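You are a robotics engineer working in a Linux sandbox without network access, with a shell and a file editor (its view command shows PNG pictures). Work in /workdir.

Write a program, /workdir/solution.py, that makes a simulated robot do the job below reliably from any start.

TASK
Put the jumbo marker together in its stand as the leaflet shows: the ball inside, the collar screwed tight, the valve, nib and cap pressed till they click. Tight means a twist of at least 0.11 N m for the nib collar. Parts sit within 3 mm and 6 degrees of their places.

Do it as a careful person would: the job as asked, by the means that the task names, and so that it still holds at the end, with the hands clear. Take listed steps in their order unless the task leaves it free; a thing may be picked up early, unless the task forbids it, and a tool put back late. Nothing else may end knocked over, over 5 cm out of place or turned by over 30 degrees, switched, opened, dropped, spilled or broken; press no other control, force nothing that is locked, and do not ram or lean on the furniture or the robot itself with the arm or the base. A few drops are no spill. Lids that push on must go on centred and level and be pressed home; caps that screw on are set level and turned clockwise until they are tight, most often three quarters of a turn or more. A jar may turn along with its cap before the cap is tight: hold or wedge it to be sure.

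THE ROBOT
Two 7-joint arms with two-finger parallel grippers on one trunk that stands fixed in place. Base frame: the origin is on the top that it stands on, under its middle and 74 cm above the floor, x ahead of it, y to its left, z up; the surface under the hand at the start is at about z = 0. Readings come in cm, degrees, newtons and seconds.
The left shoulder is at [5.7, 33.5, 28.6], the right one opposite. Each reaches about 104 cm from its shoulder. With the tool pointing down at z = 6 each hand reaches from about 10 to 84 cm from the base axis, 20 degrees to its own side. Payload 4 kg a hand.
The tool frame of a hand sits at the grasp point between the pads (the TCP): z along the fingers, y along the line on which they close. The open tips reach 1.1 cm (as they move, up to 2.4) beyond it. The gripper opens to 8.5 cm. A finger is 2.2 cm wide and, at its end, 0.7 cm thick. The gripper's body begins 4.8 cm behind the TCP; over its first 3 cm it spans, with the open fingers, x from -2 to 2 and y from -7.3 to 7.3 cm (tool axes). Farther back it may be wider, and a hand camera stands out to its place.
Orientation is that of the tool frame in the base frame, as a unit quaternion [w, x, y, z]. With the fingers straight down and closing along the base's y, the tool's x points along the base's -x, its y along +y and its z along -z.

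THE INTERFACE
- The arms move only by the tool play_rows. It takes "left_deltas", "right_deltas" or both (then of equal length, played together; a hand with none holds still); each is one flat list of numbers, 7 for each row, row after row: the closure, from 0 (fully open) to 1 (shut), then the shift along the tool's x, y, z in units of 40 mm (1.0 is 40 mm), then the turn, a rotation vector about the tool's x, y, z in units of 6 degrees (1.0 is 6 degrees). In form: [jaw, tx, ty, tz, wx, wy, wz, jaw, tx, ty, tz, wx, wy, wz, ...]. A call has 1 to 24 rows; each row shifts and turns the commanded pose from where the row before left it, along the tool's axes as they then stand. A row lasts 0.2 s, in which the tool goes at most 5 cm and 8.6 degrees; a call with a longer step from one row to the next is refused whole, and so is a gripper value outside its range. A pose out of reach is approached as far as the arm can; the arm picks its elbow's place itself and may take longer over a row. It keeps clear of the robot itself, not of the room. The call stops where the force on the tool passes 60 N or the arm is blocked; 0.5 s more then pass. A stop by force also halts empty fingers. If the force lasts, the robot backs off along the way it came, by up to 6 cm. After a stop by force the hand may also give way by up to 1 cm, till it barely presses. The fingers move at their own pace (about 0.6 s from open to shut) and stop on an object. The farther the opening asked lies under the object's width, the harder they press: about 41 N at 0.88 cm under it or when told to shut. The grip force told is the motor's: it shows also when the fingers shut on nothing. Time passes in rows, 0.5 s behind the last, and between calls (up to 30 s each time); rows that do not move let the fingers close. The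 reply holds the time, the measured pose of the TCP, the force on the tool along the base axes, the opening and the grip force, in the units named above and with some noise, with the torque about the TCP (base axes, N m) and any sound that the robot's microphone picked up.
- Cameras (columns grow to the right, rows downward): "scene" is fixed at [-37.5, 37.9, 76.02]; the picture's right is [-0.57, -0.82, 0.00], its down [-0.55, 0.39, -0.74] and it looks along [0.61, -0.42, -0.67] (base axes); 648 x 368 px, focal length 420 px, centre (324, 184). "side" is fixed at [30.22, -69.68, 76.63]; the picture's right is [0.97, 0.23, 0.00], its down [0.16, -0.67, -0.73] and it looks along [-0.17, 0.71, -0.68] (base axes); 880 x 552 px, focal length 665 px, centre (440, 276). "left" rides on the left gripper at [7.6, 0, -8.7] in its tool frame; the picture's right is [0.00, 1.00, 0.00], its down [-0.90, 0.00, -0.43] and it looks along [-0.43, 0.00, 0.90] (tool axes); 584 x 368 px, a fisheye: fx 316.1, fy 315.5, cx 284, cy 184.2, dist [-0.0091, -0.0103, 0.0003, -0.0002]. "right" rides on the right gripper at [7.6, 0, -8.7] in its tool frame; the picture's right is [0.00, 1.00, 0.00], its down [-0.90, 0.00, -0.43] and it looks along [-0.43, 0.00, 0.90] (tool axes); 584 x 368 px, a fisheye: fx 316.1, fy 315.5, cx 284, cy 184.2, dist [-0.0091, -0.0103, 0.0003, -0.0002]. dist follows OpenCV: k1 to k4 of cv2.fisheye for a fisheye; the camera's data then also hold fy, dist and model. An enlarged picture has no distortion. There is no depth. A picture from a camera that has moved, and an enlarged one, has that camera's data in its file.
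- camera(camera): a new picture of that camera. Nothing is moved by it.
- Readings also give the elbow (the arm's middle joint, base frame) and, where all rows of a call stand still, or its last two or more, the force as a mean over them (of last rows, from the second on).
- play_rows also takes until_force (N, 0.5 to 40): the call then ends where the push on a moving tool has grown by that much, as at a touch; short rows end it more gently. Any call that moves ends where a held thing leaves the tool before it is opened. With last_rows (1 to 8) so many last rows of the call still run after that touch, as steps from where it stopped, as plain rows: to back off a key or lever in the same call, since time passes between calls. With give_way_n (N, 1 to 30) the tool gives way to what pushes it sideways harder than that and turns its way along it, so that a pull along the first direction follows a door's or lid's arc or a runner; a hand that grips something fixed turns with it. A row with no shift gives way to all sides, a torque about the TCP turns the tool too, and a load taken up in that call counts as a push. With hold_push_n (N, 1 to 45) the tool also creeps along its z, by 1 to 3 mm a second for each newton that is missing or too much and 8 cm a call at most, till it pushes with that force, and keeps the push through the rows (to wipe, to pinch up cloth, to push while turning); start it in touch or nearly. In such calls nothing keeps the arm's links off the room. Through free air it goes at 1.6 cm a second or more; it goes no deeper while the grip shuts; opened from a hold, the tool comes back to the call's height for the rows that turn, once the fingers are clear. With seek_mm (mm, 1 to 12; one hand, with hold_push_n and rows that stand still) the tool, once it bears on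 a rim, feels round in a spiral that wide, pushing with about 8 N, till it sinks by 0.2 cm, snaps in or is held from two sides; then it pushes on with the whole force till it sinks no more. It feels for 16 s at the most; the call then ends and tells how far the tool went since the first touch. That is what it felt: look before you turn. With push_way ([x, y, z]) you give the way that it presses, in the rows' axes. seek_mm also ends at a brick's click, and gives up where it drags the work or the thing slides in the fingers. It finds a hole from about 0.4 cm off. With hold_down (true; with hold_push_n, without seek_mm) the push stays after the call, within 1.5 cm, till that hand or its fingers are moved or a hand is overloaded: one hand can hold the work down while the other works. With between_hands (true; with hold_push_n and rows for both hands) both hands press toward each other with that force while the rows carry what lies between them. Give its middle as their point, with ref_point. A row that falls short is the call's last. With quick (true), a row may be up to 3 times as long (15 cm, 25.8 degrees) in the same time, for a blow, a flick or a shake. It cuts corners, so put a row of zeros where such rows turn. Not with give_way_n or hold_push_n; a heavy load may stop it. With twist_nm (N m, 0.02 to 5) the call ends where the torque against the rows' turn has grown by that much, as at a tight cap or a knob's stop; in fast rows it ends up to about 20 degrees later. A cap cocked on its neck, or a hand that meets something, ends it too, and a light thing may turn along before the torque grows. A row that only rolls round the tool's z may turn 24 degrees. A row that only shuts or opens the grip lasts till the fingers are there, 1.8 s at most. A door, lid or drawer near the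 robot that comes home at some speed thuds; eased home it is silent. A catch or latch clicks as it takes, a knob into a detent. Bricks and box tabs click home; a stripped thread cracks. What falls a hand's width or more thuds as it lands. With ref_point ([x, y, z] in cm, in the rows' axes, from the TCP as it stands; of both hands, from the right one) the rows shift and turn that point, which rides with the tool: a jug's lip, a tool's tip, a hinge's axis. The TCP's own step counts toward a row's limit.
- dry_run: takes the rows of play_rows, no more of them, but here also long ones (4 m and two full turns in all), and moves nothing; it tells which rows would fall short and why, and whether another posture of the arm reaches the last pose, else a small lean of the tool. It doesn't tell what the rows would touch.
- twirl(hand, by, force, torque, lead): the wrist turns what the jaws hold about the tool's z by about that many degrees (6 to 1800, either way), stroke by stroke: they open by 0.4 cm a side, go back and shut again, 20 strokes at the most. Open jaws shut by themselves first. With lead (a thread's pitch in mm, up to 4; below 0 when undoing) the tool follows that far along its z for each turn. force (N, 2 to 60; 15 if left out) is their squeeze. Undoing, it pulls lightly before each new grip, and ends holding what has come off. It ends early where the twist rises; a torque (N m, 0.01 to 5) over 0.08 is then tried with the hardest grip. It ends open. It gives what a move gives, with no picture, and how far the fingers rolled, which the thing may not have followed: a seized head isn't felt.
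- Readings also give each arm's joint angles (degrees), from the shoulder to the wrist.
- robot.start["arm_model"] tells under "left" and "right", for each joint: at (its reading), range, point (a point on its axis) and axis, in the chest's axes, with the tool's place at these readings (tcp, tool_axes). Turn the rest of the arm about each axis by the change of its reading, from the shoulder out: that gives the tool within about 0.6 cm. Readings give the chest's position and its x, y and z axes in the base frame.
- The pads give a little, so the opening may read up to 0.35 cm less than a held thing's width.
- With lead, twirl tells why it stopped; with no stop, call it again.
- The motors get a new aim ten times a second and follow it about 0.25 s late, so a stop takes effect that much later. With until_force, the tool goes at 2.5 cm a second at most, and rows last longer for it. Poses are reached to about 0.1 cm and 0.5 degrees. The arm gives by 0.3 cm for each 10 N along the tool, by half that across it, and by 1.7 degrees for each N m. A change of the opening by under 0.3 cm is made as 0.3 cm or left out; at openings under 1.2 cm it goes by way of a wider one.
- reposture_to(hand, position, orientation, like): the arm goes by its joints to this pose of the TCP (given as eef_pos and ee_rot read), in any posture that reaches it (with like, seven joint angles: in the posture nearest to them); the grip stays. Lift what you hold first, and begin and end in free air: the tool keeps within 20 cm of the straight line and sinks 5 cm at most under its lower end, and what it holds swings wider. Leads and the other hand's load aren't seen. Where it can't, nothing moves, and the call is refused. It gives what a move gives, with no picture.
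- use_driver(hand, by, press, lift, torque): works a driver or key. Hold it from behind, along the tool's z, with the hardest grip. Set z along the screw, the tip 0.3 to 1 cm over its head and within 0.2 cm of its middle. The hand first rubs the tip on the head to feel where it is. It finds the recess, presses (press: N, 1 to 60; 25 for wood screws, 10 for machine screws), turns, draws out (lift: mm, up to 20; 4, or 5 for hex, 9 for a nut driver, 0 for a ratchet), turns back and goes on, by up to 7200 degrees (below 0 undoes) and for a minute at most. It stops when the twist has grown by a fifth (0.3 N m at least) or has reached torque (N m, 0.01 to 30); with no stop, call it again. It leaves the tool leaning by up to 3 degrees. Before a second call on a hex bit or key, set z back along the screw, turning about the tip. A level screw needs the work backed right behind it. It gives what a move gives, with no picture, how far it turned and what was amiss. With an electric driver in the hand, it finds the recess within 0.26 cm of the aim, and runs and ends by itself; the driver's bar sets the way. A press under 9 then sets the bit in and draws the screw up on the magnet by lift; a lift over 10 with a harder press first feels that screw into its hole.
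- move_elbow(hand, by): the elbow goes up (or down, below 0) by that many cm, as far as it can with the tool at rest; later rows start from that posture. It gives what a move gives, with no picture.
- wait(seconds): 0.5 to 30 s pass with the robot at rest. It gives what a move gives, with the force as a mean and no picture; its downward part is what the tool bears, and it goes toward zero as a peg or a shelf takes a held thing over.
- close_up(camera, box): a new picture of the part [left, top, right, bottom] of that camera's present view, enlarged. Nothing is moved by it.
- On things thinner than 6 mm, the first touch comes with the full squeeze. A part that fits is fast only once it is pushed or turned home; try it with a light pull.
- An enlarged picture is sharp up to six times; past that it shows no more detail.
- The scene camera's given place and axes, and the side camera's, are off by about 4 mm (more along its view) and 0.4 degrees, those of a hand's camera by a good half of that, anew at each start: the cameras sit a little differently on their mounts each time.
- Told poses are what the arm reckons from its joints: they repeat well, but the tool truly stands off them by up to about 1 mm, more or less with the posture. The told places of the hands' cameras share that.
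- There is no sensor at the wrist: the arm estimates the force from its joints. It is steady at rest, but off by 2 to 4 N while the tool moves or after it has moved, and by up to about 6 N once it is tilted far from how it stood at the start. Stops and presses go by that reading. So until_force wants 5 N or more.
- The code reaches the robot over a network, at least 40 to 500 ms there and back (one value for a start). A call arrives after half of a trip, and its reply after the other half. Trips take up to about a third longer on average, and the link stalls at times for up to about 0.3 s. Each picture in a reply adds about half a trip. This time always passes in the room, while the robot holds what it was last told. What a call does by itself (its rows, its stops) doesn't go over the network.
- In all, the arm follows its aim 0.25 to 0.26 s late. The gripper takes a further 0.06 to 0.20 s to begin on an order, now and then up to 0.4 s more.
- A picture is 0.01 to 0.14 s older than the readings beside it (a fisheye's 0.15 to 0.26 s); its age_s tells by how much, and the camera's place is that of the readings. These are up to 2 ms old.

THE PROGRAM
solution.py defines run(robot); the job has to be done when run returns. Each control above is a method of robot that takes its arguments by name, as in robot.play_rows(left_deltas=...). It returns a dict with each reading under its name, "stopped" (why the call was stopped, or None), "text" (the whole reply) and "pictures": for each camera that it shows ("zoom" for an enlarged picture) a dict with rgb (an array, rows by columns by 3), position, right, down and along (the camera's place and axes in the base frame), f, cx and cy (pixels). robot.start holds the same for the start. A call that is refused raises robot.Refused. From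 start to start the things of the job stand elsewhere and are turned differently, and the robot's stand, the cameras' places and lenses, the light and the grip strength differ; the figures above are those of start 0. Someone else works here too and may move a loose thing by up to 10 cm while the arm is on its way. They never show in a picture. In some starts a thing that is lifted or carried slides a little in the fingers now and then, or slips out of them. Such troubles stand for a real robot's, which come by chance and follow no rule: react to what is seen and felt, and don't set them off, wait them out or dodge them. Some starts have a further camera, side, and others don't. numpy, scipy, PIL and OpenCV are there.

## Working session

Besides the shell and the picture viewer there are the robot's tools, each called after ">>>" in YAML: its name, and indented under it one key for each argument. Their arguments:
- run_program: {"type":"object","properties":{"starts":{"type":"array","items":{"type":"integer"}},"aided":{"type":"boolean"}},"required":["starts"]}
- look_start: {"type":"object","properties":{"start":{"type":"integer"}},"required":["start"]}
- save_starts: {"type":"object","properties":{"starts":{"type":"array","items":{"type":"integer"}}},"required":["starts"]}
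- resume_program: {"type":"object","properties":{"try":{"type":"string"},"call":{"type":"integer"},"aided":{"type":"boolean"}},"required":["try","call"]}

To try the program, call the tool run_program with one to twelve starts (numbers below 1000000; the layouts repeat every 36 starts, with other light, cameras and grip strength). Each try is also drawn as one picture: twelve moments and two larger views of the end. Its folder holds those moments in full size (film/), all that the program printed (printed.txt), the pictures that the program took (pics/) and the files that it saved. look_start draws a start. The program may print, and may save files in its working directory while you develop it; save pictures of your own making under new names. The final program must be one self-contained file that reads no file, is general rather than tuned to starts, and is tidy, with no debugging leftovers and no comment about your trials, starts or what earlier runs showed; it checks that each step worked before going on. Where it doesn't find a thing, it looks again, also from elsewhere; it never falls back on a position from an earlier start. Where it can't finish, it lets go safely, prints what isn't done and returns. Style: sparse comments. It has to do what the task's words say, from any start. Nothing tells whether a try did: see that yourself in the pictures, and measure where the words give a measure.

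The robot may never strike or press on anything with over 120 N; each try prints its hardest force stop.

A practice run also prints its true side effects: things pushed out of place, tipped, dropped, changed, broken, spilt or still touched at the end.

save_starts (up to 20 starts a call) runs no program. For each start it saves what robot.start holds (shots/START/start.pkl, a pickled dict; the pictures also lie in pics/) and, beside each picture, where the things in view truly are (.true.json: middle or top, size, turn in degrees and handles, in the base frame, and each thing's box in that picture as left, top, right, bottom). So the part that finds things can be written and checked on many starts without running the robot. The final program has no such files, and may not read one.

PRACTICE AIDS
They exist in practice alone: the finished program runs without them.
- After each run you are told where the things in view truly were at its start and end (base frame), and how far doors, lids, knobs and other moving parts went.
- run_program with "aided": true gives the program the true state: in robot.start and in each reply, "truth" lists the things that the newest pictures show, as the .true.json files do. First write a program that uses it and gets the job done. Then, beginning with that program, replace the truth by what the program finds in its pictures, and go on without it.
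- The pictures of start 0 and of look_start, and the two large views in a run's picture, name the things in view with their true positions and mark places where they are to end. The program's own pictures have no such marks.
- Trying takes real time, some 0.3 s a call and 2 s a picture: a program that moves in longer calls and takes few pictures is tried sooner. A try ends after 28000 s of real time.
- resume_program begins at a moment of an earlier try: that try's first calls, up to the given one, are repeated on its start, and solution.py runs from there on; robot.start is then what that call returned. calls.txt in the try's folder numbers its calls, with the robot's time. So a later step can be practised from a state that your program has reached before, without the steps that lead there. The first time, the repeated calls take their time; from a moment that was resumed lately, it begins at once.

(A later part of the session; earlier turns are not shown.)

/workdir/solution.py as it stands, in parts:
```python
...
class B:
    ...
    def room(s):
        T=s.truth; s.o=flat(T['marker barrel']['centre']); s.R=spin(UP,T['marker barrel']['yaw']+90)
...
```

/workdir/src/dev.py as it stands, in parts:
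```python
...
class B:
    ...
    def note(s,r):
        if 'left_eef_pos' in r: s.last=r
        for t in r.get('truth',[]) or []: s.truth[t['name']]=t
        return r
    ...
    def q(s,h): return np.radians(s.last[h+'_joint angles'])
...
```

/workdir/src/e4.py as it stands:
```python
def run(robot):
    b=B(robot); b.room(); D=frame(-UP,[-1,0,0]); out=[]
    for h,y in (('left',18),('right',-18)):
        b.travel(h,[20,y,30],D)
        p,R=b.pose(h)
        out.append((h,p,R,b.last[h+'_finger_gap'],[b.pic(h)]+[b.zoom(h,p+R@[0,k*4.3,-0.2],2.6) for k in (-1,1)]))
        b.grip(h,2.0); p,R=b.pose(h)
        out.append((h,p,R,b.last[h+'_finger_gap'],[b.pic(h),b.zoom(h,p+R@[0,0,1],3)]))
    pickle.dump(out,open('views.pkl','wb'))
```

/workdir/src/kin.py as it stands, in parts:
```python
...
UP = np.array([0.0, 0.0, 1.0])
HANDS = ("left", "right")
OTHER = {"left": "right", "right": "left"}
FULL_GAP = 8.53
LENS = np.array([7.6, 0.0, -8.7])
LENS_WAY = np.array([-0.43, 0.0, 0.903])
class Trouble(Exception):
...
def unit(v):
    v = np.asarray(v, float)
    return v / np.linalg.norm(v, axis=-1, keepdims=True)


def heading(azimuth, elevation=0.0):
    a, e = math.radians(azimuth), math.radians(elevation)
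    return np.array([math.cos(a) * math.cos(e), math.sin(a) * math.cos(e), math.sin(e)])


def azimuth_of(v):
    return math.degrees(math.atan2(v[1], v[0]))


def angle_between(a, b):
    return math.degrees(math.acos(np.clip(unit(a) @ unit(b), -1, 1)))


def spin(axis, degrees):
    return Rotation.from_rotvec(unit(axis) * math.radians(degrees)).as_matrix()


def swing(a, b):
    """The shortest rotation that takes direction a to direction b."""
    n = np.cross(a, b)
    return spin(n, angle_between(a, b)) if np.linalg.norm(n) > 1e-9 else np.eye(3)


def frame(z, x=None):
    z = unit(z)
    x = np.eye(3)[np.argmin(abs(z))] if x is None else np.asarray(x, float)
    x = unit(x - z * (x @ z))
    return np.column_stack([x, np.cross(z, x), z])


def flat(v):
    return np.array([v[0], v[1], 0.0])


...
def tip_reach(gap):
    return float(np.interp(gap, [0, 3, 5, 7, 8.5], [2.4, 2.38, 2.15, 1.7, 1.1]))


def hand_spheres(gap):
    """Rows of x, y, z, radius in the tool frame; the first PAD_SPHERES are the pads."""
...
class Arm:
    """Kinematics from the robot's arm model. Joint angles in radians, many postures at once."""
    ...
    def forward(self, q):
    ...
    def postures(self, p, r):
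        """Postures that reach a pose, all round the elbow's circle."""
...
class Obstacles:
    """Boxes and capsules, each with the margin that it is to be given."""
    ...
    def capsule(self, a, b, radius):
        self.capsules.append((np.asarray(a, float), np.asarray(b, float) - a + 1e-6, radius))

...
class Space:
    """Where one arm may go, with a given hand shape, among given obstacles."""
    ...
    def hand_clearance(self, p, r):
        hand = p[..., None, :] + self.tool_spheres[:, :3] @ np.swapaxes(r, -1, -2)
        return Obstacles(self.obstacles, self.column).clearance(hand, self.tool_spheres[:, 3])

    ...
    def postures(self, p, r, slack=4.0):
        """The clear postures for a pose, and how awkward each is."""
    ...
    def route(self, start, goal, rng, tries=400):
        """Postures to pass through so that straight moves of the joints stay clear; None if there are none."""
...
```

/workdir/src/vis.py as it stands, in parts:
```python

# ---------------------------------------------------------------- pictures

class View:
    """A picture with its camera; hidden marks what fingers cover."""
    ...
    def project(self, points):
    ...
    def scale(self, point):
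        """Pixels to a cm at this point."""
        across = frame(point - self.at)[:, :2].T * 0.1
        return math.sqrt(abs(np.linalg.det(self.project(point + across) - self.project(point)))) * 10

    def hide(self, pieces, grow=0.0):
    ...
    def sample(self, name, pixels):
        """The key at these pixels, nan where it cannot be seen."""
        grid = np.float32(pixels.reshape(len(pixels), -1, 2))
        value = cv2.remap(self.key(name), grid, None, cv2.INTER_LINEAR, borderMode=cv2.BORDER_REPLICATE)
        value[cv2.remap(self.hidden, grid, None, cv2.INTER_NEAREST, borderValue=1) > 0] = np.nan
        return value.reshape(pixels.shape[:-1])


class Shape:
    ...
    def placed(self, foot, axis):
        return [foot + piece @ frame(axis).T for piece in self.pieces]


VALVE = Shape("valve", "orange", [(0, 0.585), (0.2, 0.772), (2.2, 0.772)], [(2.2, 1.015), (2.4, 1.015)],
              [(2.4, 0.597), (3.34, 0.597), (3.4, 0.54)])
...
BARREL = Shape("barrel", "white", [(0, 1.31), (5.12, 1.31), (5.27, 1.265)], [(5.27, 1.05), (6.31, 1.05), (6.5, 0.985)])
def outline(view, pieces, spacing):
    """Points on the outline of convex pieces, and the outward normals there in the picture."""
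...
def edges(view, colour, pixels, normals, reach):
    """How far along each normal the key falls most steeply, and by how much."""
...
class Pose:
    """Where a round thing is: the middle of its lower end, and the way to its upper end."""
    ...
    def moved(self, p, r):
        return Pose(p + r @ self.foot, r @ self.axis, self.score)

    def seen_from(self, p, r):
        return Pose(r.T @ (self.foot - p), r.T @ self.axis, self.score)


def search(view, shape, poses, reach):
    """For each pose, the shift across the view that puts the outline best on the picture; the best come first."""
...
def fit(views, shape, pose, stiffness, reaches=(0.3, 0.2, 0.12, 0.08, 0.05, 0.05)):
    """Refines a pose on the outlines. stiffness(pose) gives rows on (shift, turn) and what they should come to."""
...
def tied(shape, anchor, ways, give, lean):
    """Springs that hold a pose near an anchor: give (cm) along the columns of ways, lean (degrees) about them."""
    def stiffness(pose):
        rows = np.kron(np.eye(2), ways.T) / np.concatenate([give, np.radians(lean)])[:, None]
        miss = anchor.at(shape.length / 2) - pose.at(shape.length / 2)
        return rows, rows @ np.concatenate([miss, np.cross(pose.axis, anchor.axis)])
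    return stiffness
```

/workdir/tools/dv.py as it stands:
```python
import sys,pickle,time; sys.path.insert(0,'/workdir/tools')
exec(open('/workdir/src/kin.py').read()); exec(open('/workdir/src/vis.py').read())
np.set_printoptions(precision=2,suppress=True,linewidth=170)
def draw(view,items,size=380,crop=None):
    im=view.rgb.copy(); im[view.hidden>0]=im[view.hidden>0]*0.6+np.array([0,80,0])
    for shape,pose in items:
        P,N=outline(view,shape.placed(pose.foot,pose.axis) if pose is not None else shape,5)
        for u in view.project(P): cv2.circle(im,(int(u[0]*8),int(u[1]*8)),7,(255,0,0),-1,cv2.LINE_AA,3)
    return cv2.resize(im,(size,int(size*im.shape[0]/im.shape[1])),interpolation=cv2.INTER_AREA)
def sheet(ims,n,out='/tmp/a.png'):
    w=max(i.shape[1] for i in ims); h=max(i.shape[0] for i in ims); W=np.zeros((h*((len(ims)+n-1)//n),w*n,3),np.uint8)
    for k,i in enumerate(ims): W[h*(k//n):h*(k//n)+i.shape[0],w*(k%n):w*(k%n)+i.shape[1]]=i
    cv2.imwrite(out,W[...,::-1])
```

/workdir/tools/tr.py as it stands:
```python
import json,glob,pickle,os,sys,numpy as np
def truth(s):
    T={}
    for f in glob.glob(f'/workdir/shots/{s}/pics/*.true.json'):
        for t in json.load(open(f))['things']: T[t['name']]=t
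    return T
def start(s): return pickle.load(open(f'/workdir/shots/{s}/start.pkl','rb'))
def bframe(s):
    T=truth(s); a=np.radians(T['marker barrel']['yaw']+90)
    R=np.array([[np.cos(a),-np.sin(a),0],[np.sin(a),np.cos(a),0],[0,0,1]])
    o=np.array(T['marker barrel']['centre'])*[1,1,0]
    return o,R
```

View /tmp/a.png

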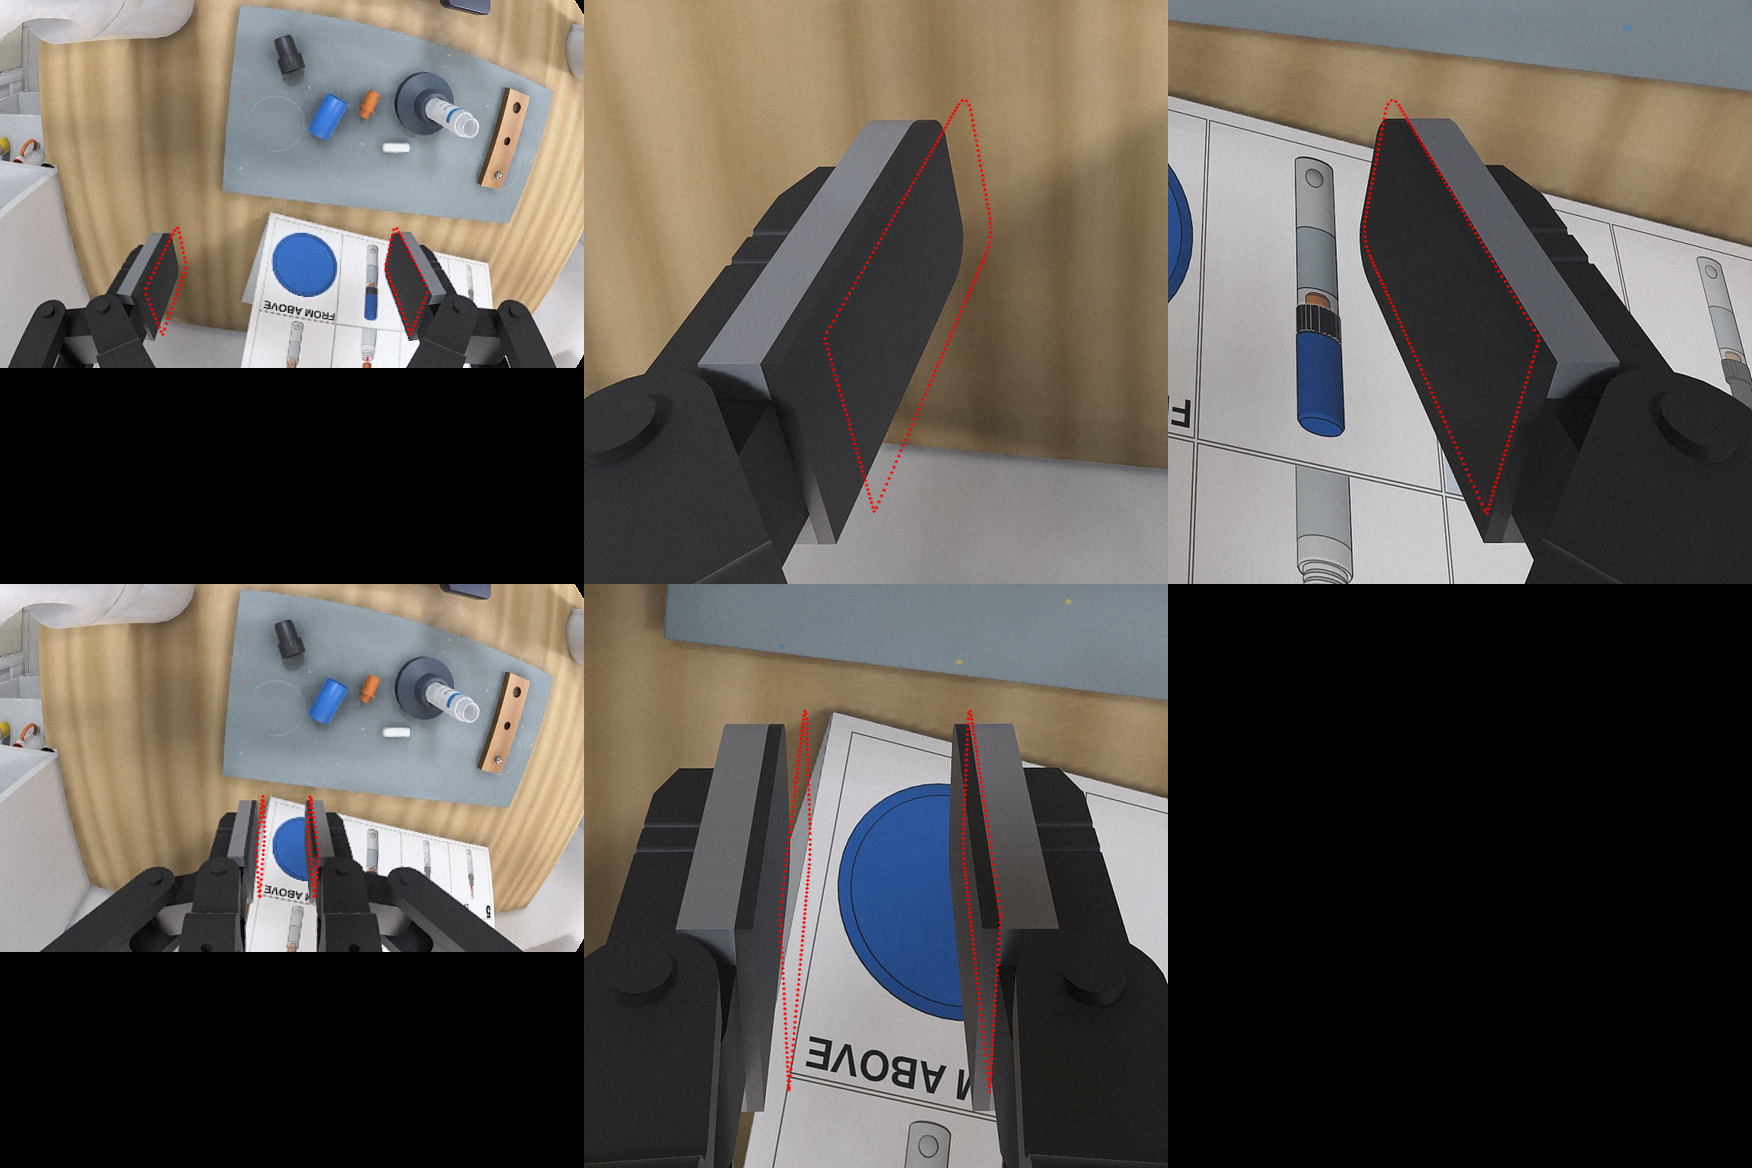

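```bash
cd /workdir; cat > /tmp/x.py <<'E'
exec(open('/workdir/tools/dv.py').read())
from tr import *
def q2R(q): return Rotation.from_quat([q[1],q[2],q[3],q[0]]).as_matrix()
def marks(gap,yi=0.18,yo=0.72,zb=3.75):
    tip=tip_reach(gap); g=gap/2; P=[];D=[]
    for k in(-1,1):
        for z in np.linspace(0.5,3.5,16): P.append((1.1,k*(g+yi),tip-z)); D.append((0,-k,0))
        for z in np.linspace(1.2,3.5,12): P.append((1.1,k*(g+yo),tip-z)); D.append((0,k,0))
        for y in np.linspace(yi+.1,yo-.1,8): P.append((1.1,k*(g+y),tip-zb)); D.append((0,0,-1))
    return np.array(P),np.array(D,float)
def calib(pics,p,R,gap,free=False):
    P,D=marks(gap); W=p+P@R.T; T=np.cross(D,[1,0,0])@R.T; Dw=D@R.T
    vs=[View(pc) for pc in pics]
    def nor(v,W):
        u=v.project(W); t=unit(v.project(W+0.01*T)-u); n=t[:,::-1]*[1,-1]; n*=np.sign(((v.project(W+0.01*Dw)-u)*n).sum(1))[:,None]; return u,n
    g=np.arange(-0.7,0.71,0.07); S=np.stack(np.meshgrid(g,g,g),-1).reshape(-1,3); sc=0
    for v in vs:
        u,n=nor(v,W); U=v.project(W[None]+S[:,None]); e=0.08*v.scale(W[0])
        sc=sc+np.nan_to_num(np.clip(v.sample('white',U-e*n)-v.sample('white',U+e*n),-1,1.5)).mean(1)
    s=S[sc.argmax()]; w=np.zeros(3); ex=np.zeros(2)
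    for it in range(5):
        A=[];b=[];ww=[]
        for v in vs:
            X=W+s+np.cross(w,W-v.at); u,n=nor(v,X); sh,wt,seen=edges(v,'white',u,n,max(2.5,0.08*v.scale(W[0])))
            G=np.stack([((v.project(X+0.01*e)-u)*n).sum(1) for e in np.eye(3)],1)*100
            A.append(np.hstack([G,np.cross(X-v.at,G)])); b.append(sh); ww.append(wt/(1+(sh/1.0)**2))
        A=np.vstack(A);b=np.concatenate(b);ww=np.concatenate(ww); pr=np.diag([0,0,0,1,1,1])/np.radians(0.3)**2*0.5
        d=np.linalg.solve(A.T@(A*ww[:,None])+pr,A.T@(b*ww)-pr@np.r_[s,w]); s=s+d[:3]; w=w+d[3:]
    r=b[:72] if len(pics)==1 else b[:72]*(ww[:72]>0)+b[72:]*(ww[72:]>0)
    return -R.T@s,-np.degrees(R.T@w),sc.max(),[np.median(r[i:j]) for i,j in((0,16),(16,28),(28,36),(36,52),(52,64),(64,72))],R.T@(vs[0].at-p)
out=[]
for s in list(range(38)):
    d=start(s)
    for h in HANDS:
        r=calib([d['pictures'][h]],np.array(d[h+'_eef_pos']),q2R(d[h+'_ee_rot']),d[h+'_finger_gap']); out.append(np.r_[r[0],r[1],r[2],r[3],r[4]])
        if s<4: print(s,h,out[-1])
out=np.array(out); print('mean',out.mean(0)); print('std ',out.std(0)); print('min',out.min(0)); print('max',out.max(0))
print('true cam in tool: mean',(out[:,:3]+out[:,-3:]).mean(0),'std',(out[:,:3]+out[:,-3:]).std(0))
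for h,p,R,gap,pics in pickle.load(open('/workdir/runs/008_start2/views.pkl','rb')):
    if gap>8: r=calib(pics[1:],p,R,gap); print(h,'zoom',r[0],r[1],np.array(r[3]),r[4])
    r=calib(pics[:1],p,R,gap); print(h,gap,r[0],r[1],np.array(r[3]),r[4])
E
python3 /tmp/x.py
```

```text
0 left [-0.03  0.04  0.01  0.06  0.05 -0.11  1.5  -0.09 -0.12 -0.04 -0.08 -0.08  0.05  7.6  -0.02 -8.81]
0 right [-0.33  0.01  0.48  0.08  0.11 -0.14  1.5   0.06  0.12 -0.01  0.07  0.09  0.04  7.61 -0.1  -8.9 ]
1 left [ 0.08 -0.24 -0.06 -0.06 -0.05 -0.03  1.48 -0.17 -0.29  0.01 -0.14 -0.16  0.03  7.56 -0.01 -8.8 ]
1 right [ 0.15  0.13  0.34 -0.18  0.09  0.01  1.49  0.04  0.04 -0.09  0.06  0.1  -0.14  7.61 -0.09 -8.86]
2 left [-0.23 -0.09  0.09 -0.2  -0.01  0.19  1.46 -0.06 -0.05  0.02 -0.02 -0.01 -0.01  7.6  -0.07 -8.79]
2 right [-0.01  0.18  0.29 -0.13  0.05  0.03  1.48 -0.14 -0.15 -0.03 -0.1  -0.13 -0.01  7.6  -0.1  -8.89]
3 left [ 0.02 -0.02 -0.02 -0.1   0.02 -0.1   1.48  0.02  0.05 -0.08 -0.    0.    0.02  7.6  -0.05 -8.77]
3 right [ 0.1   0.11 -0.   -0.17  0.09  0.03  1.5  -0.07 -0.07 -0.03 -0.06 -0.01 -0.03  7.62 -0.06 -8.89]
mean [ 0.01  0.05  0.05 -0.03  0.01 -0.02  1.48 -0.05 -0.05 -0.03 -0.03 -0.02 -0.    7.62 -0.07 -8.83]
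std  [0.18 0.16 0.23 0.12 0.07 0.1  0.01 0.07 0.1  0.05 0.08 0.1  0.04 0.03 0.03 0.05]
min [-0.48 -0.28 -0.5  -0.25 -0.14 -0.23  1.45 -0.17 -0.29 -0.2  -0.15 -0.17 -0.14  7.56 -0.14 -8.91]
max [ 0.36  0.44  0.58  0.22  0.2   0.2   1.5   0.22  0.31  0.04  0.2   0.27  0.07  7.8  -0.01 -8.65]
true cam in tool: mean [ 7.63 -0.02 -8.78] std [0.17 0.15 0.22]
left zoom [-0.18 -0.16  0.21] [-0.13 -0.52 -0.07] [-1.89 -0.88 -0.97 -1.   -0.86 -1.14] [ 7.62 -0.06 -8.79]
left 8.52 [-0.27 -0.12  0.08] [-0.15  0.01  0.18] [-0.08 -0.08  0.03  0.    0.01 -0.02] [ 7.63 -0.05 -8.79]
left 1.95 [-0.18 -0.11 -0.04] [-0.05 -0.    0.09] [-0.01 -0.   -0.02 -0.02  0.01 -0.01] [ 7.6  -0.05 -8.8 ]
right zoom [0.01 0.22 0.39] [ 0.02 -0.21  0.11] [-0.3  -2.3   0.42 -1.73 -0.99  1.13] [ 7.61 -0.1  -8.9 ]
right 8.52 [-0.03  0.17  0.3 ] [-0.15  0.05  0.01] [-0.12 -0.16  0.01 -0.14 -0.15 -0.  ] [ 7.61 -0.1  -8.9 ]
right 1.95 [0.06 0.2  0.14] [-0.21 -0.01  0.12] [-0.12 -0.08  0.01 -0.13 -0.11 -0.02] [ 7.63 -0.11 -8.89]
```

```bash
cd /workdir
cat >> src/vis.py <<'E'


def block_of(xs, ys, zs):
    return np.array([(x, y, z) for x in xs for y in ys for z in zs], float)


def finger_pieces(gap):
    """The gripper as convex pieces in the tool frame."""
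    g, tip = gap / 2, tip_reach(gap)
    pieces = [block_of((-2, 2), (-4.2, 4.2), (-4.8, -10)), block_of((-3.8, 3.8), (-3.8, 3.8), (-10, -30))]
    for k in (-1, 1):
        pieces += [block_of((-1.1, 1.1), (k * g, k * (g + 0.72)), (tip, tip - 3.75)),
                   block_of((-0.75, 0.75), (k * (g + 0.7), k * (g + 1.38)), (tip - 0.6, tip - 4.2)),
                   np.vstack([block_of((-1.5, 1.5), (k * g, k * (g + 1.5)), (tip - 3.75,)),
                              block_of((-1.5, 1.5), (k * (g + 3.1),), (tip - 4.5,)),
                              block_of((-2, 2), (k * 0.5, k * 7.2), (-7, -9.5))])]
    return pieces


def mount_error(view, p, r, gap):
    """How far a hand's camera sits off its told place, in its own axes, by the light strips on the open fingers."""
    g, tip = gap / 2, tip_reach(gap)
    marks = [((1.1, k * (g + y), tip - z), (0, k * out, 0)) for k in (-1, 1)
             for y, out, first in ((0.18, -1, 0.5), (0.72, 1, 1.2)) for z in np.linspace(first, 3.5, 14)]
    marks += [((1.1, k * (g + y), tip - 3.75), (0, 0, -1)) for k in (-1, 1) for y in np.linspace(0.28, 0.62, 8)]
    points, outward = p + np.array([m[0] for m in marks]) @ r.T, np.array([m[1] for m in marks]) @ r.T
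    pixels = view.project(points)
    normals = unit(view.project(points + 0.01 * np.cross(outward, r[:, 0])) - pixels)[:, ::-1] * [1, -1]
    normals *= np.sign(((view.project(points + 0.01 * outward) - pixels) * normals).sum(1))[:, None]
    grid = np.arange(-0.77, 0.78, 0.07)
    shifts = block_of(grid, grid, grid)
    tried = view.project(points + shifts[:, None])
    step = view.sample("white", tried - 2 * normals) - view.sample("white", tried + 2 * normals)
    score = np.nan_to_num(np.clip(step, -1, 1.5)).mean(1)
    shift = shifts[score.argmax()]
    for _ in range(5):
        pixels = view.project(points + shift)
        miss, weight, _ = edges(view, "white", pixels, normals, 2.5)
        rows = np.stack([((view.project(points + shift + 0.01 * e) - pixels) * normals).sum(1) for e in np.eye(3)], 1) * 100
        weight = weight / (1 + miss ** 2)
        shift = shift + np.linalg.solve(rows.T @ (rows * weight[:, None]) + np.eye(3), rows.T @ (miss * weight))
    return -shift @ view.axes if score.max() > 1.0 else np.zeros(3)
E
cat > src/cell.py <<'E'


# ---------------------------------------------------------------- the robot in its room

BOARD_TOP, BLOCK_TOP, MOUTH = 1.2, 2.4, 13.0
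BOARD, BLOCK = (np.array([4.0, 0, 0]), (12.0, 24.0)), (np.array([2.0, 15.0, 0]), (7.5, 2.2))
LEAFLET_LEAN, LEAFLET_HALF = 36.07, (21.0, 16.4)


class Room:
    """The furniture round the board. Its frame has the stand at the origin and x toward the window."""

    def __init__(self, origin, yaw, leaflet_middle, leaflet_yaw):
        self.origin, self.axes = flat(origin), spin(UP, yaw)
        self.leaflet = np.asarray(leaflet_middle, float), spin(UP, leaflet_yaw) @ spin([0, 1, 0], LEAFLET_LEAN)

    def place(self, local):
        return self.origin + np.asarray(local, float) @ self.axes.T

    def local(self, point):
        return (point - self.origin) @ self.axes

    def ground(self, points):
        at = self.local(points)
        height = np.zeros(at.shape[:-1])
        for (middle, half), top in ((BOARD, BOARD_TOP), (BLOCK, BLOCK_TOP)):
            height = np.where((abs(at - middle)[..., :2] < half).all(-1), top, height)
        return height

    def surfaces(self):
        found = Obstacles()
        found.box([0, 0, -10], np.eye(3), [300, 300, 10])
        found.box(self.place(BOARD[0]), self.axes, [*BOARD[1], BOARD_TOP])
        found.box(self.place(BLOCK[0]), self.axes, [*BLOCK[1], BLOCK_TOP])
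        return found

    def furniture(self):
        found = Obstacles()
        found.box(self.place([63, 0, 0]), self.axes, [20, 300, 300])
        found.box(self.place([35, -104, 0]), self.axes, [19, 50, 31], 1.5)
        found.box(self.place([35, -104, 0]), self.axes, [12, 48, 44], 1.5)
        found.box(self.place([0, 135, 0]), self.axes, [100, 50, 50])
        found.box(*self.leaflet, [0.3, *LEAFLET_HALF], 1.2)
        for yaw in (0, 45):
            found.box(self.origin, self.axes @ spin(UP, yaw), [3.0, 3.0, 2.8], 0.4)
        found.capsule(self.origin, self.origin + UP * 3.2, 2.4)
        return found


def mast():
    found = Obstacles()
    found.capsule([-1.4, 0, 10], [-15.7, 0, 72], 3.2)
    found.capsule([-14, 0, 84], [-11, 0, 84], 10)
    found.capsule([0, 0, 0], [0, 0, 4], 5.4)
    found.box([-1.5, 0, 8.8], np.eye(3), [9, 3, 1.5], 0.7)
    return found


class Cell:
    """The robot's calls, with what is known of its state."""

    def __init__(self, robot):
        self.robot, self.reading, self.heard = robot, robot.start, ""
        chest = np.array(robot.start["chest position"])
        self.arms = {h: Arm(robot.start["arm_model"][h], chest) for h in HANDS}
        self.aim = {h: self.pose(h) for h in HANDS}
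        self.closure = {h: 0.0 for h in HANDS}
        self.lens = {h: robot.start["pictures"][h] for h in HANDS}
        self.offset = {h: mount_error(View(self.lens[h]), *self.pose(h), self.gap(h)) for h in HANDS}
        self.rng = np.random.default_rng(0)

    def pose(self, hand):
        w, x, y, z = self.reading[hand + "_ee_rot"]
        return np.array(self.reading[hand + "_eef_pos"]), Rotation.from_quat([x, y, z, w]).as_matrix()

    def joints(self, hand):
        return np.radians(self.reading[hand + "_joint angles"])

    def gap(self, hand):
        return self.reading[hand + "_finger_gap"]

    def force(self, hand):
        return np.array(self.reading[hand + "_contact_force"])

    def call(self, name, **arguments):
        self.reading = getattr(self.robot, name)(**arguments)
        return self.reading["stopped"]

    def play(self, hand, rows, **options):
        for i in range(0, len(rows), 24):
            self.closure[hand] = rows[i][0]
            stopped = self.call("play_rows", **{hand + "_deltas": [float(v) for v in np.ravel(rows[i:i + 24])]}, **options)
            if stopped:
                return stopped

    def shift(self, hand, p, r=None, step=2.0, still=0, **options):
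        """Moves the tool straight to a pose; tells why it was stopped, if it was."""
        p0, r0 = self.aim[hand]
        r = r0 if r is None else r
        turn = Rotation.from_matrix(r0.T @ r).as_rotvec()
        n = max(1, math.ceil(np.linalg.norm(p - p0) / step), math.ceil(math.degrees(np.linalg.norm(turn)) / 5))
        rows = [[self.closure[hand], *((p - p0) @ r0 @ Rotation.from_rotvec(turn * i / n).as_matrix() / n / 4),
                 *(np.degrees(turn) / n / 6)] for i in range(n)]
        stopped = self.play(hand, rows + [[self.closure[hand]] + [0] * 6] * still, **options)
        self.aim[hand] = self.pose(hand) if stopped else (np.array(p, float), r)
        return stopped

    def grip(self, hand, gap):
        self.play(hand, [[float(np.clip(1 - gap / FULL_GAP, 0, 1))] + [0] * 6])
        return self.gap(hand)

    def follow(self, hand, postures):
        """Goes through postures in hops short enough for the joints to go straight."""
        for goal in postures:
            start = self.joints(hand)
            hops = math.ceil(math.degrees(abs((goal - start) * [1, 1, 1, 1, 0.8, 0.8, 0.4]).max()) / 45)
            for q in np.linspace(start, goal, hops + 1)[1:]:
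                p, r = (v[0] for v in self.arms[hand].forward(q[None])[:2])
                x, y, z, w = Rotation.from_matrix(r).as_quat().tolist()
                try:
                    stopped = self.call("reposture_to", hand=hand, position=p.tolist(), orientation=[w, x, y, z],
                                        like=np.degrees(q).tolist())
                except self.robot.Refused:
                    return False
                self.aim[hand] = self.pose(hand) if stopped else (p, r)
                if stopped:
                    return False
        return True

    def body(self, hand, q=None):
        """An arm as an obstacle to the other."""
        arm, found = self.arms[hand], Obstacles()
        p, r, points, _ = (v[0] for v in arm.forward((self.joints(hand) if q is None else q)[None]))
        found.capsule(points[1], points[3], 6.8)
        found.capsule(points[3], points[5], 6.3)
        found.capsule(points[5], p - r[:, 2] * 13, 5.0)
        found.box(p + r @ [0, 0, -7.5], r, [2, 7, 4], 1.0)
        found.box(p + r @ [0, 0, -0.5], r, [1.1, 1.4 + self.gap(hand) / 2, 3], 1.0)
        found.box(p + r @ [2, 0, -12.3], r, [7.6, 4.0, 4], 1.0)
        return found

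    def column(self, hand):
        arm, found = self.arms[hand], Obstacles()
        found.capsule(arm.foot, arm.shoulder, 5.2)
        found.capsule(arm.shoulder, arm.shoulder, 7.4)
        return found

    def fingers(self, hand):
        p, r = self.pose(hand)
        return [p + piece @ r.T for piece in finger_pieces(self.gap(hand))]

    def view(self, hand, picture):
        view = View(picture, self.offset[hand])
        for h in HANDS:
            view.hide(self.fingers(h), 0.06 if h == hand else 0.25)
        return view

    def look(self, hand):
        return self.view(hand, self.robot.camera(camera=hand)["pictures"][hand])

    def close_up(self, hand, point, radius):
        p, r = self.pose(hand)
        along = r @ unit(LENS_WAY)
        whole = View({**self.lens[hand], "position": p + r @ LENS, "right": r[:, 1], "along": along,
                      "down": np.cross(along, r[:, 1])}, self.offset[hand])
        half = radius * whole.scale(point)
        middle = np.clip(whole.project(point), 12, whole.size - 12)
        box = [*np.maximum(middle - half, 0), *np.minimum(middle + half, whole.size)]
        return self.view(hand, self.robot.close_up(camera=hand, box=[int(v) for v in box])["pictures"]["zoom"])
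E
python3 - <<'E'
s=open('/workdir/src/kin.py').read()
print(len(s.split('\n')))
E
cat > src/dbg.py <<'E'


# ================= dev only
import pickle, time
np.set_printoptions(precision=2,suppress=True,linewidth=170)
TRUTH={}; LOG=[]
NAMES={'valve':'pump valve','collar':'nib collar','nib':'felt nib','cap':'jumbo cap','ball':'mixing ball','barrel':'marker barrel'}
def say(*a): print(*[round(float(x),2) if isinstance(x,(float,np.floating)) else x for x in a],flush=True)
class Spy:
    def __init__(s,robot):
        s.r=robot; s.start=robot.start; s.Refused=robot.Refused; s.n=0; s.note(robot.start); s.loud=True
    def note(s,r):
        for t in r.get('truth',[]) or []: TRUTH[t['name']]=t
    def __getattr__(s,name):
        def f(**k):
            s.n+=1
            try: r=getattr(s.r,name)(**k)
            except s.Refused as e:
                say('#%d'%s.n,name,'REFUSED',e,k if name!='play_rows' else ''); raise
            s.note(r)
            if 'time_s' in r:
                h=k.get('hand') or ('left' if 'left_deltas' in k else 'right')
                ex=[l for l in r['text'].split('\n') if not l.startswith(('left_','right_','time_s','chest','left joints','right joints'))]
                if (s.loud and name!='reposture_to') or ex:
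                    say('#%d'%s.n,name[:6],h[0],'t',r['time_s'],r[h+'_eef_pos'],'F',r[h+'_contact_force'],'M',r[h+'_moment'],'gap',r[h+'_finger_gap'],r[h+'_grip_force'],{a:b for a,b in k.items() if 'deltas' not in a and name!='reposture_to'} or '',ex or '')
            return r
        return f
def snap(name,view,items):
    im=view.rgb.copy(); im[view.hidden>0]=im[view.hidden>0]*0.8+np.array([0,25,0])
    for shape,pose in items:
        P,N=outline(view,shape.placed(pose.foot,pose.axis),7)
        for u in view.project(P): cv2.circle(im,(int(u[0]*8),int(u[1]*8)),8,(255,0,0),-1,cv2.LINE_AA,3)
    LOG.append(name); cv2.imwrite('v%03d_%s.png'%(len(LOG),name),im[...,::-1])
def true_room():
    b,L=TRUTH['marker barrel'],TRUTH['jumbo marker leaflet']
    return Room(b['centre'],b['yaw']+90,L['centre'],L['yaw']+90)
def tru(n):
    t=TRUTH[NAMES[n]]; return n,t['centre'],'tilt',t['tilt'],'yaw',t['yaw']
E
cat > src/x0.py <<'E'
def view_pose(target,way,dist,xhint,raise_deg=12):
    lw=spin([0,1,0],raise_deg)@unit(LENS_WAY)
    R=frame(way,xhint)@frame(lw,[1,0,0]).T
    return np.asarray(target)-unit(way)*dist-R@LENS,R
class X:
    def __init__(s,robot):
        s.spy=Spy(robot); s.c=Cell(s.spy); s.room=true_room(); s.top=13.0
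    def space(s,h,gap=None):
        O=Obstacles(s.room.surfaces(),s.room.furniture(),mast(),s.c.body(OTHER[h]),s.c.column(OTHER[h]))
        O.capsule(s.room.origin,s.room.origin+UP*(s.top-1.2),1.6)
        return Space(s.c.arms[h],O,hand_spheres(s.c.gap(h) if gap is None else gap))
    def travel(s,h,poses):
        S=s.space(h); q0=s.c.joints(h); opts=[]
        for p,R,c0 in poses:
            if S.hand_clearance(p,R)<0.1: continue
            Q,c=S.postures(p,R); opts+=[(ci+c0+0.4*np.linalg.norm(q-q0),q,p,R) for q,ci in zip(Q,c)]
        opts.sort(key=lambda o:o[0])
        for c,q,p,R in opts[:4]:
            path=S.route(s.c.joints(h),q,s.c.rng)
            if path and s.c.follow(h,path):
                say('travel',h,p,R[:,2],R[:,0],np.degrees(q).round(0),'cost',c,len(path)); return p,R
        raise Trouble('no way %d'%len(opts))
    def park(s,h):
        k=1 if h=='left' else -1
        s.travel(h,[(np.array([28,k*38,36.]),frame(-UP,heading(a)),0) for a in range(0,360,45)])
    def inspect(s,h,sh):
        c=np.array(TRUTH[NAMES[sh.name]]['centre']); el={'valve':6.6,'collar':-8.6}.get(sh.name,0)
        s.c.grip(h,FULL_GAP)
        s.travel(h,[(*view_pose(c,-UP,24,heading(a),20),0) for a in range(0,360,30)])
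        v=s.c.close_up(h,c,3.6)
        b=search(v,sh,[Pose(c-heading(a,el)*sh.length/2,heading(a,el)) for a in range(0,360,10)],0.6)[0]
        res=[fit([v],sh,a,tied(sh,a,np.eye(3),[1,1,0.02],[1,1,10])) for a in [b,Pose(b.at(sh.length)*[1,1,0]+UP*b.foot[2],-b.axis*[1,1,-1])]]
        p=max(res,key=lambda p:p.score); say('found',p.at(sh.length/2),p.axis,[r.score for r in res],tru(sh.name)); snap('lie',v,[(sh,p)])
        return p
    def pick(s,h,sh,pose,hg,width,tilt=0,squeeze=0):
        x=unit(flat(pose.axis)); R=spin(np.cross(x,UP),tilt)@frame(-UP,x); g=pose.at(hg); ground=float(s.room.ground(g))
        tipz=ground+0.2+1.1*abs(R[2,0]); tip=g+R[:,2]*(g[2]-tipz)/-R[2,2]; p=tip-R[:,2]*2.4
        s.c.grip(h,2*sh.radius+1.2)
        s.travel(h,[(p-R[:,2]*5,R,0)])
        s.c.shift(h,p,R,step=1.0); s.c.grip(h,squeeze)
        held=pose.seen_from(*s.c.pose(h))
        s.c.shift(h,p+UP*6,R,step=1.0); return held
    def upright(s,held,azim,foot):
        R=spin(UP,azim)@frame(UP,[-1,0,0])@frame(held.axis,[0,0,1]).T
        return foot-R@held.foot,R
    def observe(s,h,point,azs,el=28):
        s.c.grip(h,FULL_GAP) if s.c.closure[h]>0 else None
        s.travel(h,[(*view_pose(point,-heading(a,el),24,UP,r),0.01*abs(a-azs[0])) for a in azs for r in (-22,-10,5)])
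        return s.c.close_up(h,point,4.5)
    def relative(s,views,tsh,tpose,sh,pose):
        for v in views:
            keep=v.hidden.copy(); v.hide(sh.placed(pose.foot,pose.axis),0.25)
            b=search(v,tsh,[tpose],0.6)[0]
            t=fit([v],tsh,b,tied(tsh,tpose,frame(tpose.foot-v.at),[1,1,0.02],[.05,.05,.05]))
            say('  target',t.foot-tpose.foot,t.score)
            v.at=v.at+tpose.at(tsh.length)-t.at(tsh.length); v.hidden=keep
        b=search(views[0],sh,[pose],0.6)[0]
        p=fit(views,sh,b,tied(sh,pose,np.eye(3),[1,1,1],[10,10,10]))
        say('  part',p.foot-pose.foot,p.axis,p.score)
        for v in views: snap('rel',v,[(sh,p),(tsh,tpose)])
        return p
    def align(s,h,sh,held,tsh,tpose,z,azim):
        k=OTHER[h]; foot=flat(tpose.foot)+UP*z; sg=1 if h=='left' else -1
        p,R=s.travel(h,[(*s.upright(held,a,foot+UP*2),0.02*abs(a-azim)) for a in range(azim-30,azim+31,10)])
        s.c.shift(h,p-UP*2,R)
        a0=azimuth_of(-R[:,2])
        views=[s.observe(k,foot-UP*0.5,[a0-sg*(a+d) for d in (0,10,-10,20,-20)]) for a in (90,150)]
        pose=s.relative(views,tsh,tpose,sh,held.moved(*s.c.pose(h)))
        held=pose.seen_from(*s.c.pose(h)); say('held',held.foot,held.axis)
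        for i in range(3):
            now=held.moved(*s.c.pose(h)); T=swing(now.axis,UP); p,R=s.c.aim[h]
            say('  miss',now.foot-foot,angle_between(now.axis,UP))
            if np.linalg.norm((now.foot-foot)[:2])<0.04 and angle_between(now.axis,UP)<0.5: break
            s.c.shift(h,foot+T@(p-now.foot),T@R)
        return held
def run(robot):
    x=X(robot); c=x.c; say(c.offset)
    steps(x,c)
E
cat > src/x1.py <<'E'
def steps(x,c):
    h='right'; x.park('left')
    pose=x.inspect(h,VALVE); held=x.pick(h,VALVE,pose,3.62,1.2); say('held',held.foot,held.axis)
    bar=Pose(x.room.origin+UP*6.5,UP)
    held=x.align(h,VALVE,held,BARREL,bar,13.8,-60)
    for i in range(17):
        c.shift(h,c.aim[h][0]-UP*(0.5 if i<1 else 0.2),still=2); say('    foot',held.moved(*c.pose(h)).foot,tru('valve'))
        if i%4==0: snap('push',c.close_up('left',flat(bar.foot)+UP*13,4),[])
        if c.force(h)[2]>45: break
    c.grip(h,4); snap('push',c.close_up('left',flat(bar.foot)+UP*13,4),[]); say(tru('valve'),tru('barrel'))
E
cat src/kin.py src/vis.py src/cell.py src/dbg.py src/x0.py src/x1.py > solution.py
```

```text
278
```

>>> run_program:
  starts: [2]
  aided: true

```text
start 2: the program ran to its end; ended at 88 s after 49 calls; force stops 0; side effects: none; picture: runs/009_start2/film.png
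truly, at the start (base frame, cm): mixing ball middle [28.0, 13.7, 2.9], turned -98.0 degrees; pump valve middle [19.3, -7.7, 2.1], turned -150.0 degrees; nib collar middle [13.6, -17.3, 2.5], turned -109.0 degrees; felt nib middle [24.8, -3.6, 1.8], turned -178.0 degrees; jumbo cap middle [20.8, -12.7, 2.6], turned 63.0 degrees; jumbo marker leaflet middle [50.2, -2.4, 13.3], turned -107.0 degrees; gift box middle [42.1, -67.6, 36.6], turned -98.0 degrees; marker barrel middle [18.8, -0.2, 7.4], turned -98.0 degrees; parts block middle [22.9, 14.4, 1.8], turned -98.0 degrees; marker stand middle [18.8, -0.2, 3.2], turned -98.0 degrees; marker parts board middle [22.8, -0.7, 0.6], turned -98.0 degrees; window handle middle [69.9, 1.3, 68.7], turned to 0.0 degrees (shut 0.0, open 90.0)
truly, at the end (base frame, cm): mixing ball middle [28.0, 13.7, 2.9], turned -98.0 degrees; pump valve middle [18.8, -0.1, 12.6], turned -51.0 degrees; nib collar middle [13.6, -17.6, 2.5], turned -93.0 degrees; felt nib middle [24.8, -3.6, 1.8], turned -178.0 degrees; jumbo cap middle [18.6, -17.2, 2.6], turned 62.0 degrees; marker barrel middle [18.8, -0.1, 7.4], turned -98.0 degrees; marker stand middle [18.8, -0.2, 3.2], turned -98.0 degrees; parts block middle [22.9, 14.4, 1.8], turned -98.0 degrees; marker parts board middle [22.8, -0.7, 0.6], turned -98.0 degrees; jumbo marker leaflet middle [50.2, -2.4, 13.3], turned -107.0 degrees
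truly, parts that move: window handle turns from 0 (shut) to 90 (open) degrees: 0 at the start, 0 to 0 on the way, 0 at the end
17 28.9  
    foot [18.79 -0.17 12.49] ('valve', [18.8, -0.1, 14.2], 'tilt', 1, 'yaw', -50.0)
#33 play_r r t 67.8 [19.47, -1.33, 16.12] F [-3.2, 3.1, -4.1] M [0.44, 0.26, -0.09] gap 1.17 28.4  
    foot [18.81 -0.19 12.29] ('valve', [18.8, -0.1, 14.0], 'tilt', 1, 'yaw', -50.0)
#34 play_r r t 69.2 [19.46, -1.32, 15.93] F [-2.9, 2.9, -4.2] M [0.44, 0.29, -0.02] gap 1.17 28.9  
    foot [18.8  -0.18 12.1 ] ('valve', [18.8, -0.1, 13.8], 'tilt', 1, 'yaw', -50.0)
#35 play_r r t 70.6 [19.48, -1.32, 15.72] F [-2.6, 2.3, -3.8] M [0.42, 0.29, 0.0] gap 1.17 29.0  
    foot [18.82 -0.18 11.89] ('valve', [18.8, -0.1, 13.6], 'tilt', 1, 'yaw', -50.0)
#36 play_r r t 72.1 [19.46, -1.31, 15.53] F [-1.9, 1.2, -3.6] M [0.47, 0.27, -0.03] gap 1.17 28.6  
    foot [18.8  -0.17 11.7 ] ('valve', [18.8, -0.1, 13.4], 'tilt', 1, 'yaw', -50.0)
#38 play_r r t 74.1 [19.45, -1.32, 15.33] F [-1.3, 2.1, -3.9] M [0.47, 0.35, 0.09] gap 1.17 28.6  
    foot [18.79 -0.18 11.5 ] ('valve', [18.8, -0.1, 13.2], 'tilt', 1, 'yaw', -50.0)
#39 play_r r t 75.5 [19.46, -1.3, 15.12] F [-1.7, 2.9, -2.8] M [0.29, 0.27, 0.1] gap 1.17 28.9  
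    foot [18.8  -0.16 11.29] ('valve', [18.8, -0.1, 13.0], 'tilt', 1, 'yaw', -50.0)
#40 play_r r t 76.9 [19.45, -1.33, 14.95] F [-1.9, 1.7, -2.9] M [0.36, 0.33, -0.05] gap 1.17 28.5  
    foot [18.79 -0.19 11.12] ('valve', [18.8, -0.1, 12.8], 'tilt', 1, 'yaw', -50.0)
#41 play_r r t 78.4 [19.47, -1.32, 14.78] F [-2.0, 1.9, -2.5] M [0.62, 0.45, -0.07] gap 1.17 29.0  
    foot [18.82 -0.17 10.95] ('valve', [18.8, -0.1, 12.6], 'tilt', 1, 'yaw', -50.0)
#43 play_r r t 80.4 [19.47, -1.36, 14.76] F [-2.8, 2.7, 3.3] M [0.75, 0.56, -0.12] gap 1.17 29.0  
    foot [18.8  -0.19 10.94] ('valve', [18.8, -0.1, 12.6], 'tilt', 0, 'yaw', -50.0)
#44 play_r r t 81.8 [19.44, -1.33, 14.75] F [-2.5, 2.0, 5.8] M [0.79, 0.49, -0.16] gap 1.17 29.1  
    foot [18.77 -0.16 10.93] ('valve', [18.7, -0.1, 12.6], 'tilt', 0, 'yaw', -50.0)
#45 play_r r t 83.2 [19.44, -1.36, 14.73] F [-2.2, 1.3, 10.2] M [0.88, 0.58, -0.15] gap 1.17 29.2  
    foot [18.76 -0.17 10.92] ('valve', [18.7, -0.1, 12.6], 'tilt', 1, 'yaw', -50.0)
#46 play_r r t 84.7 [19.44, -1.3, 14.7] F [-1.5, 0.6, 15.5] M [0.78, 0.65, -0.14] gap 1.17 29.0  
    foot [18.76 -0.1  10.89] ('valve', [18.7, -0.1, 12.6], 'tilt', 1, 'yaw', -50.0)
#48 play_r r t 87.5 [19.43, -1.33, 14.74] F [-1.5, 1.4, -4.9] M [0.66, 0.61, -0.1] gap 3.96 0.1  
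('valve', [18.8, -0.1, 12.6], 'tilt', 0, 'yaw', -51.0) ('barrel', [18.8, -0.1, 7.4], 'tilt', 0, 'yaw', -98.0)
```

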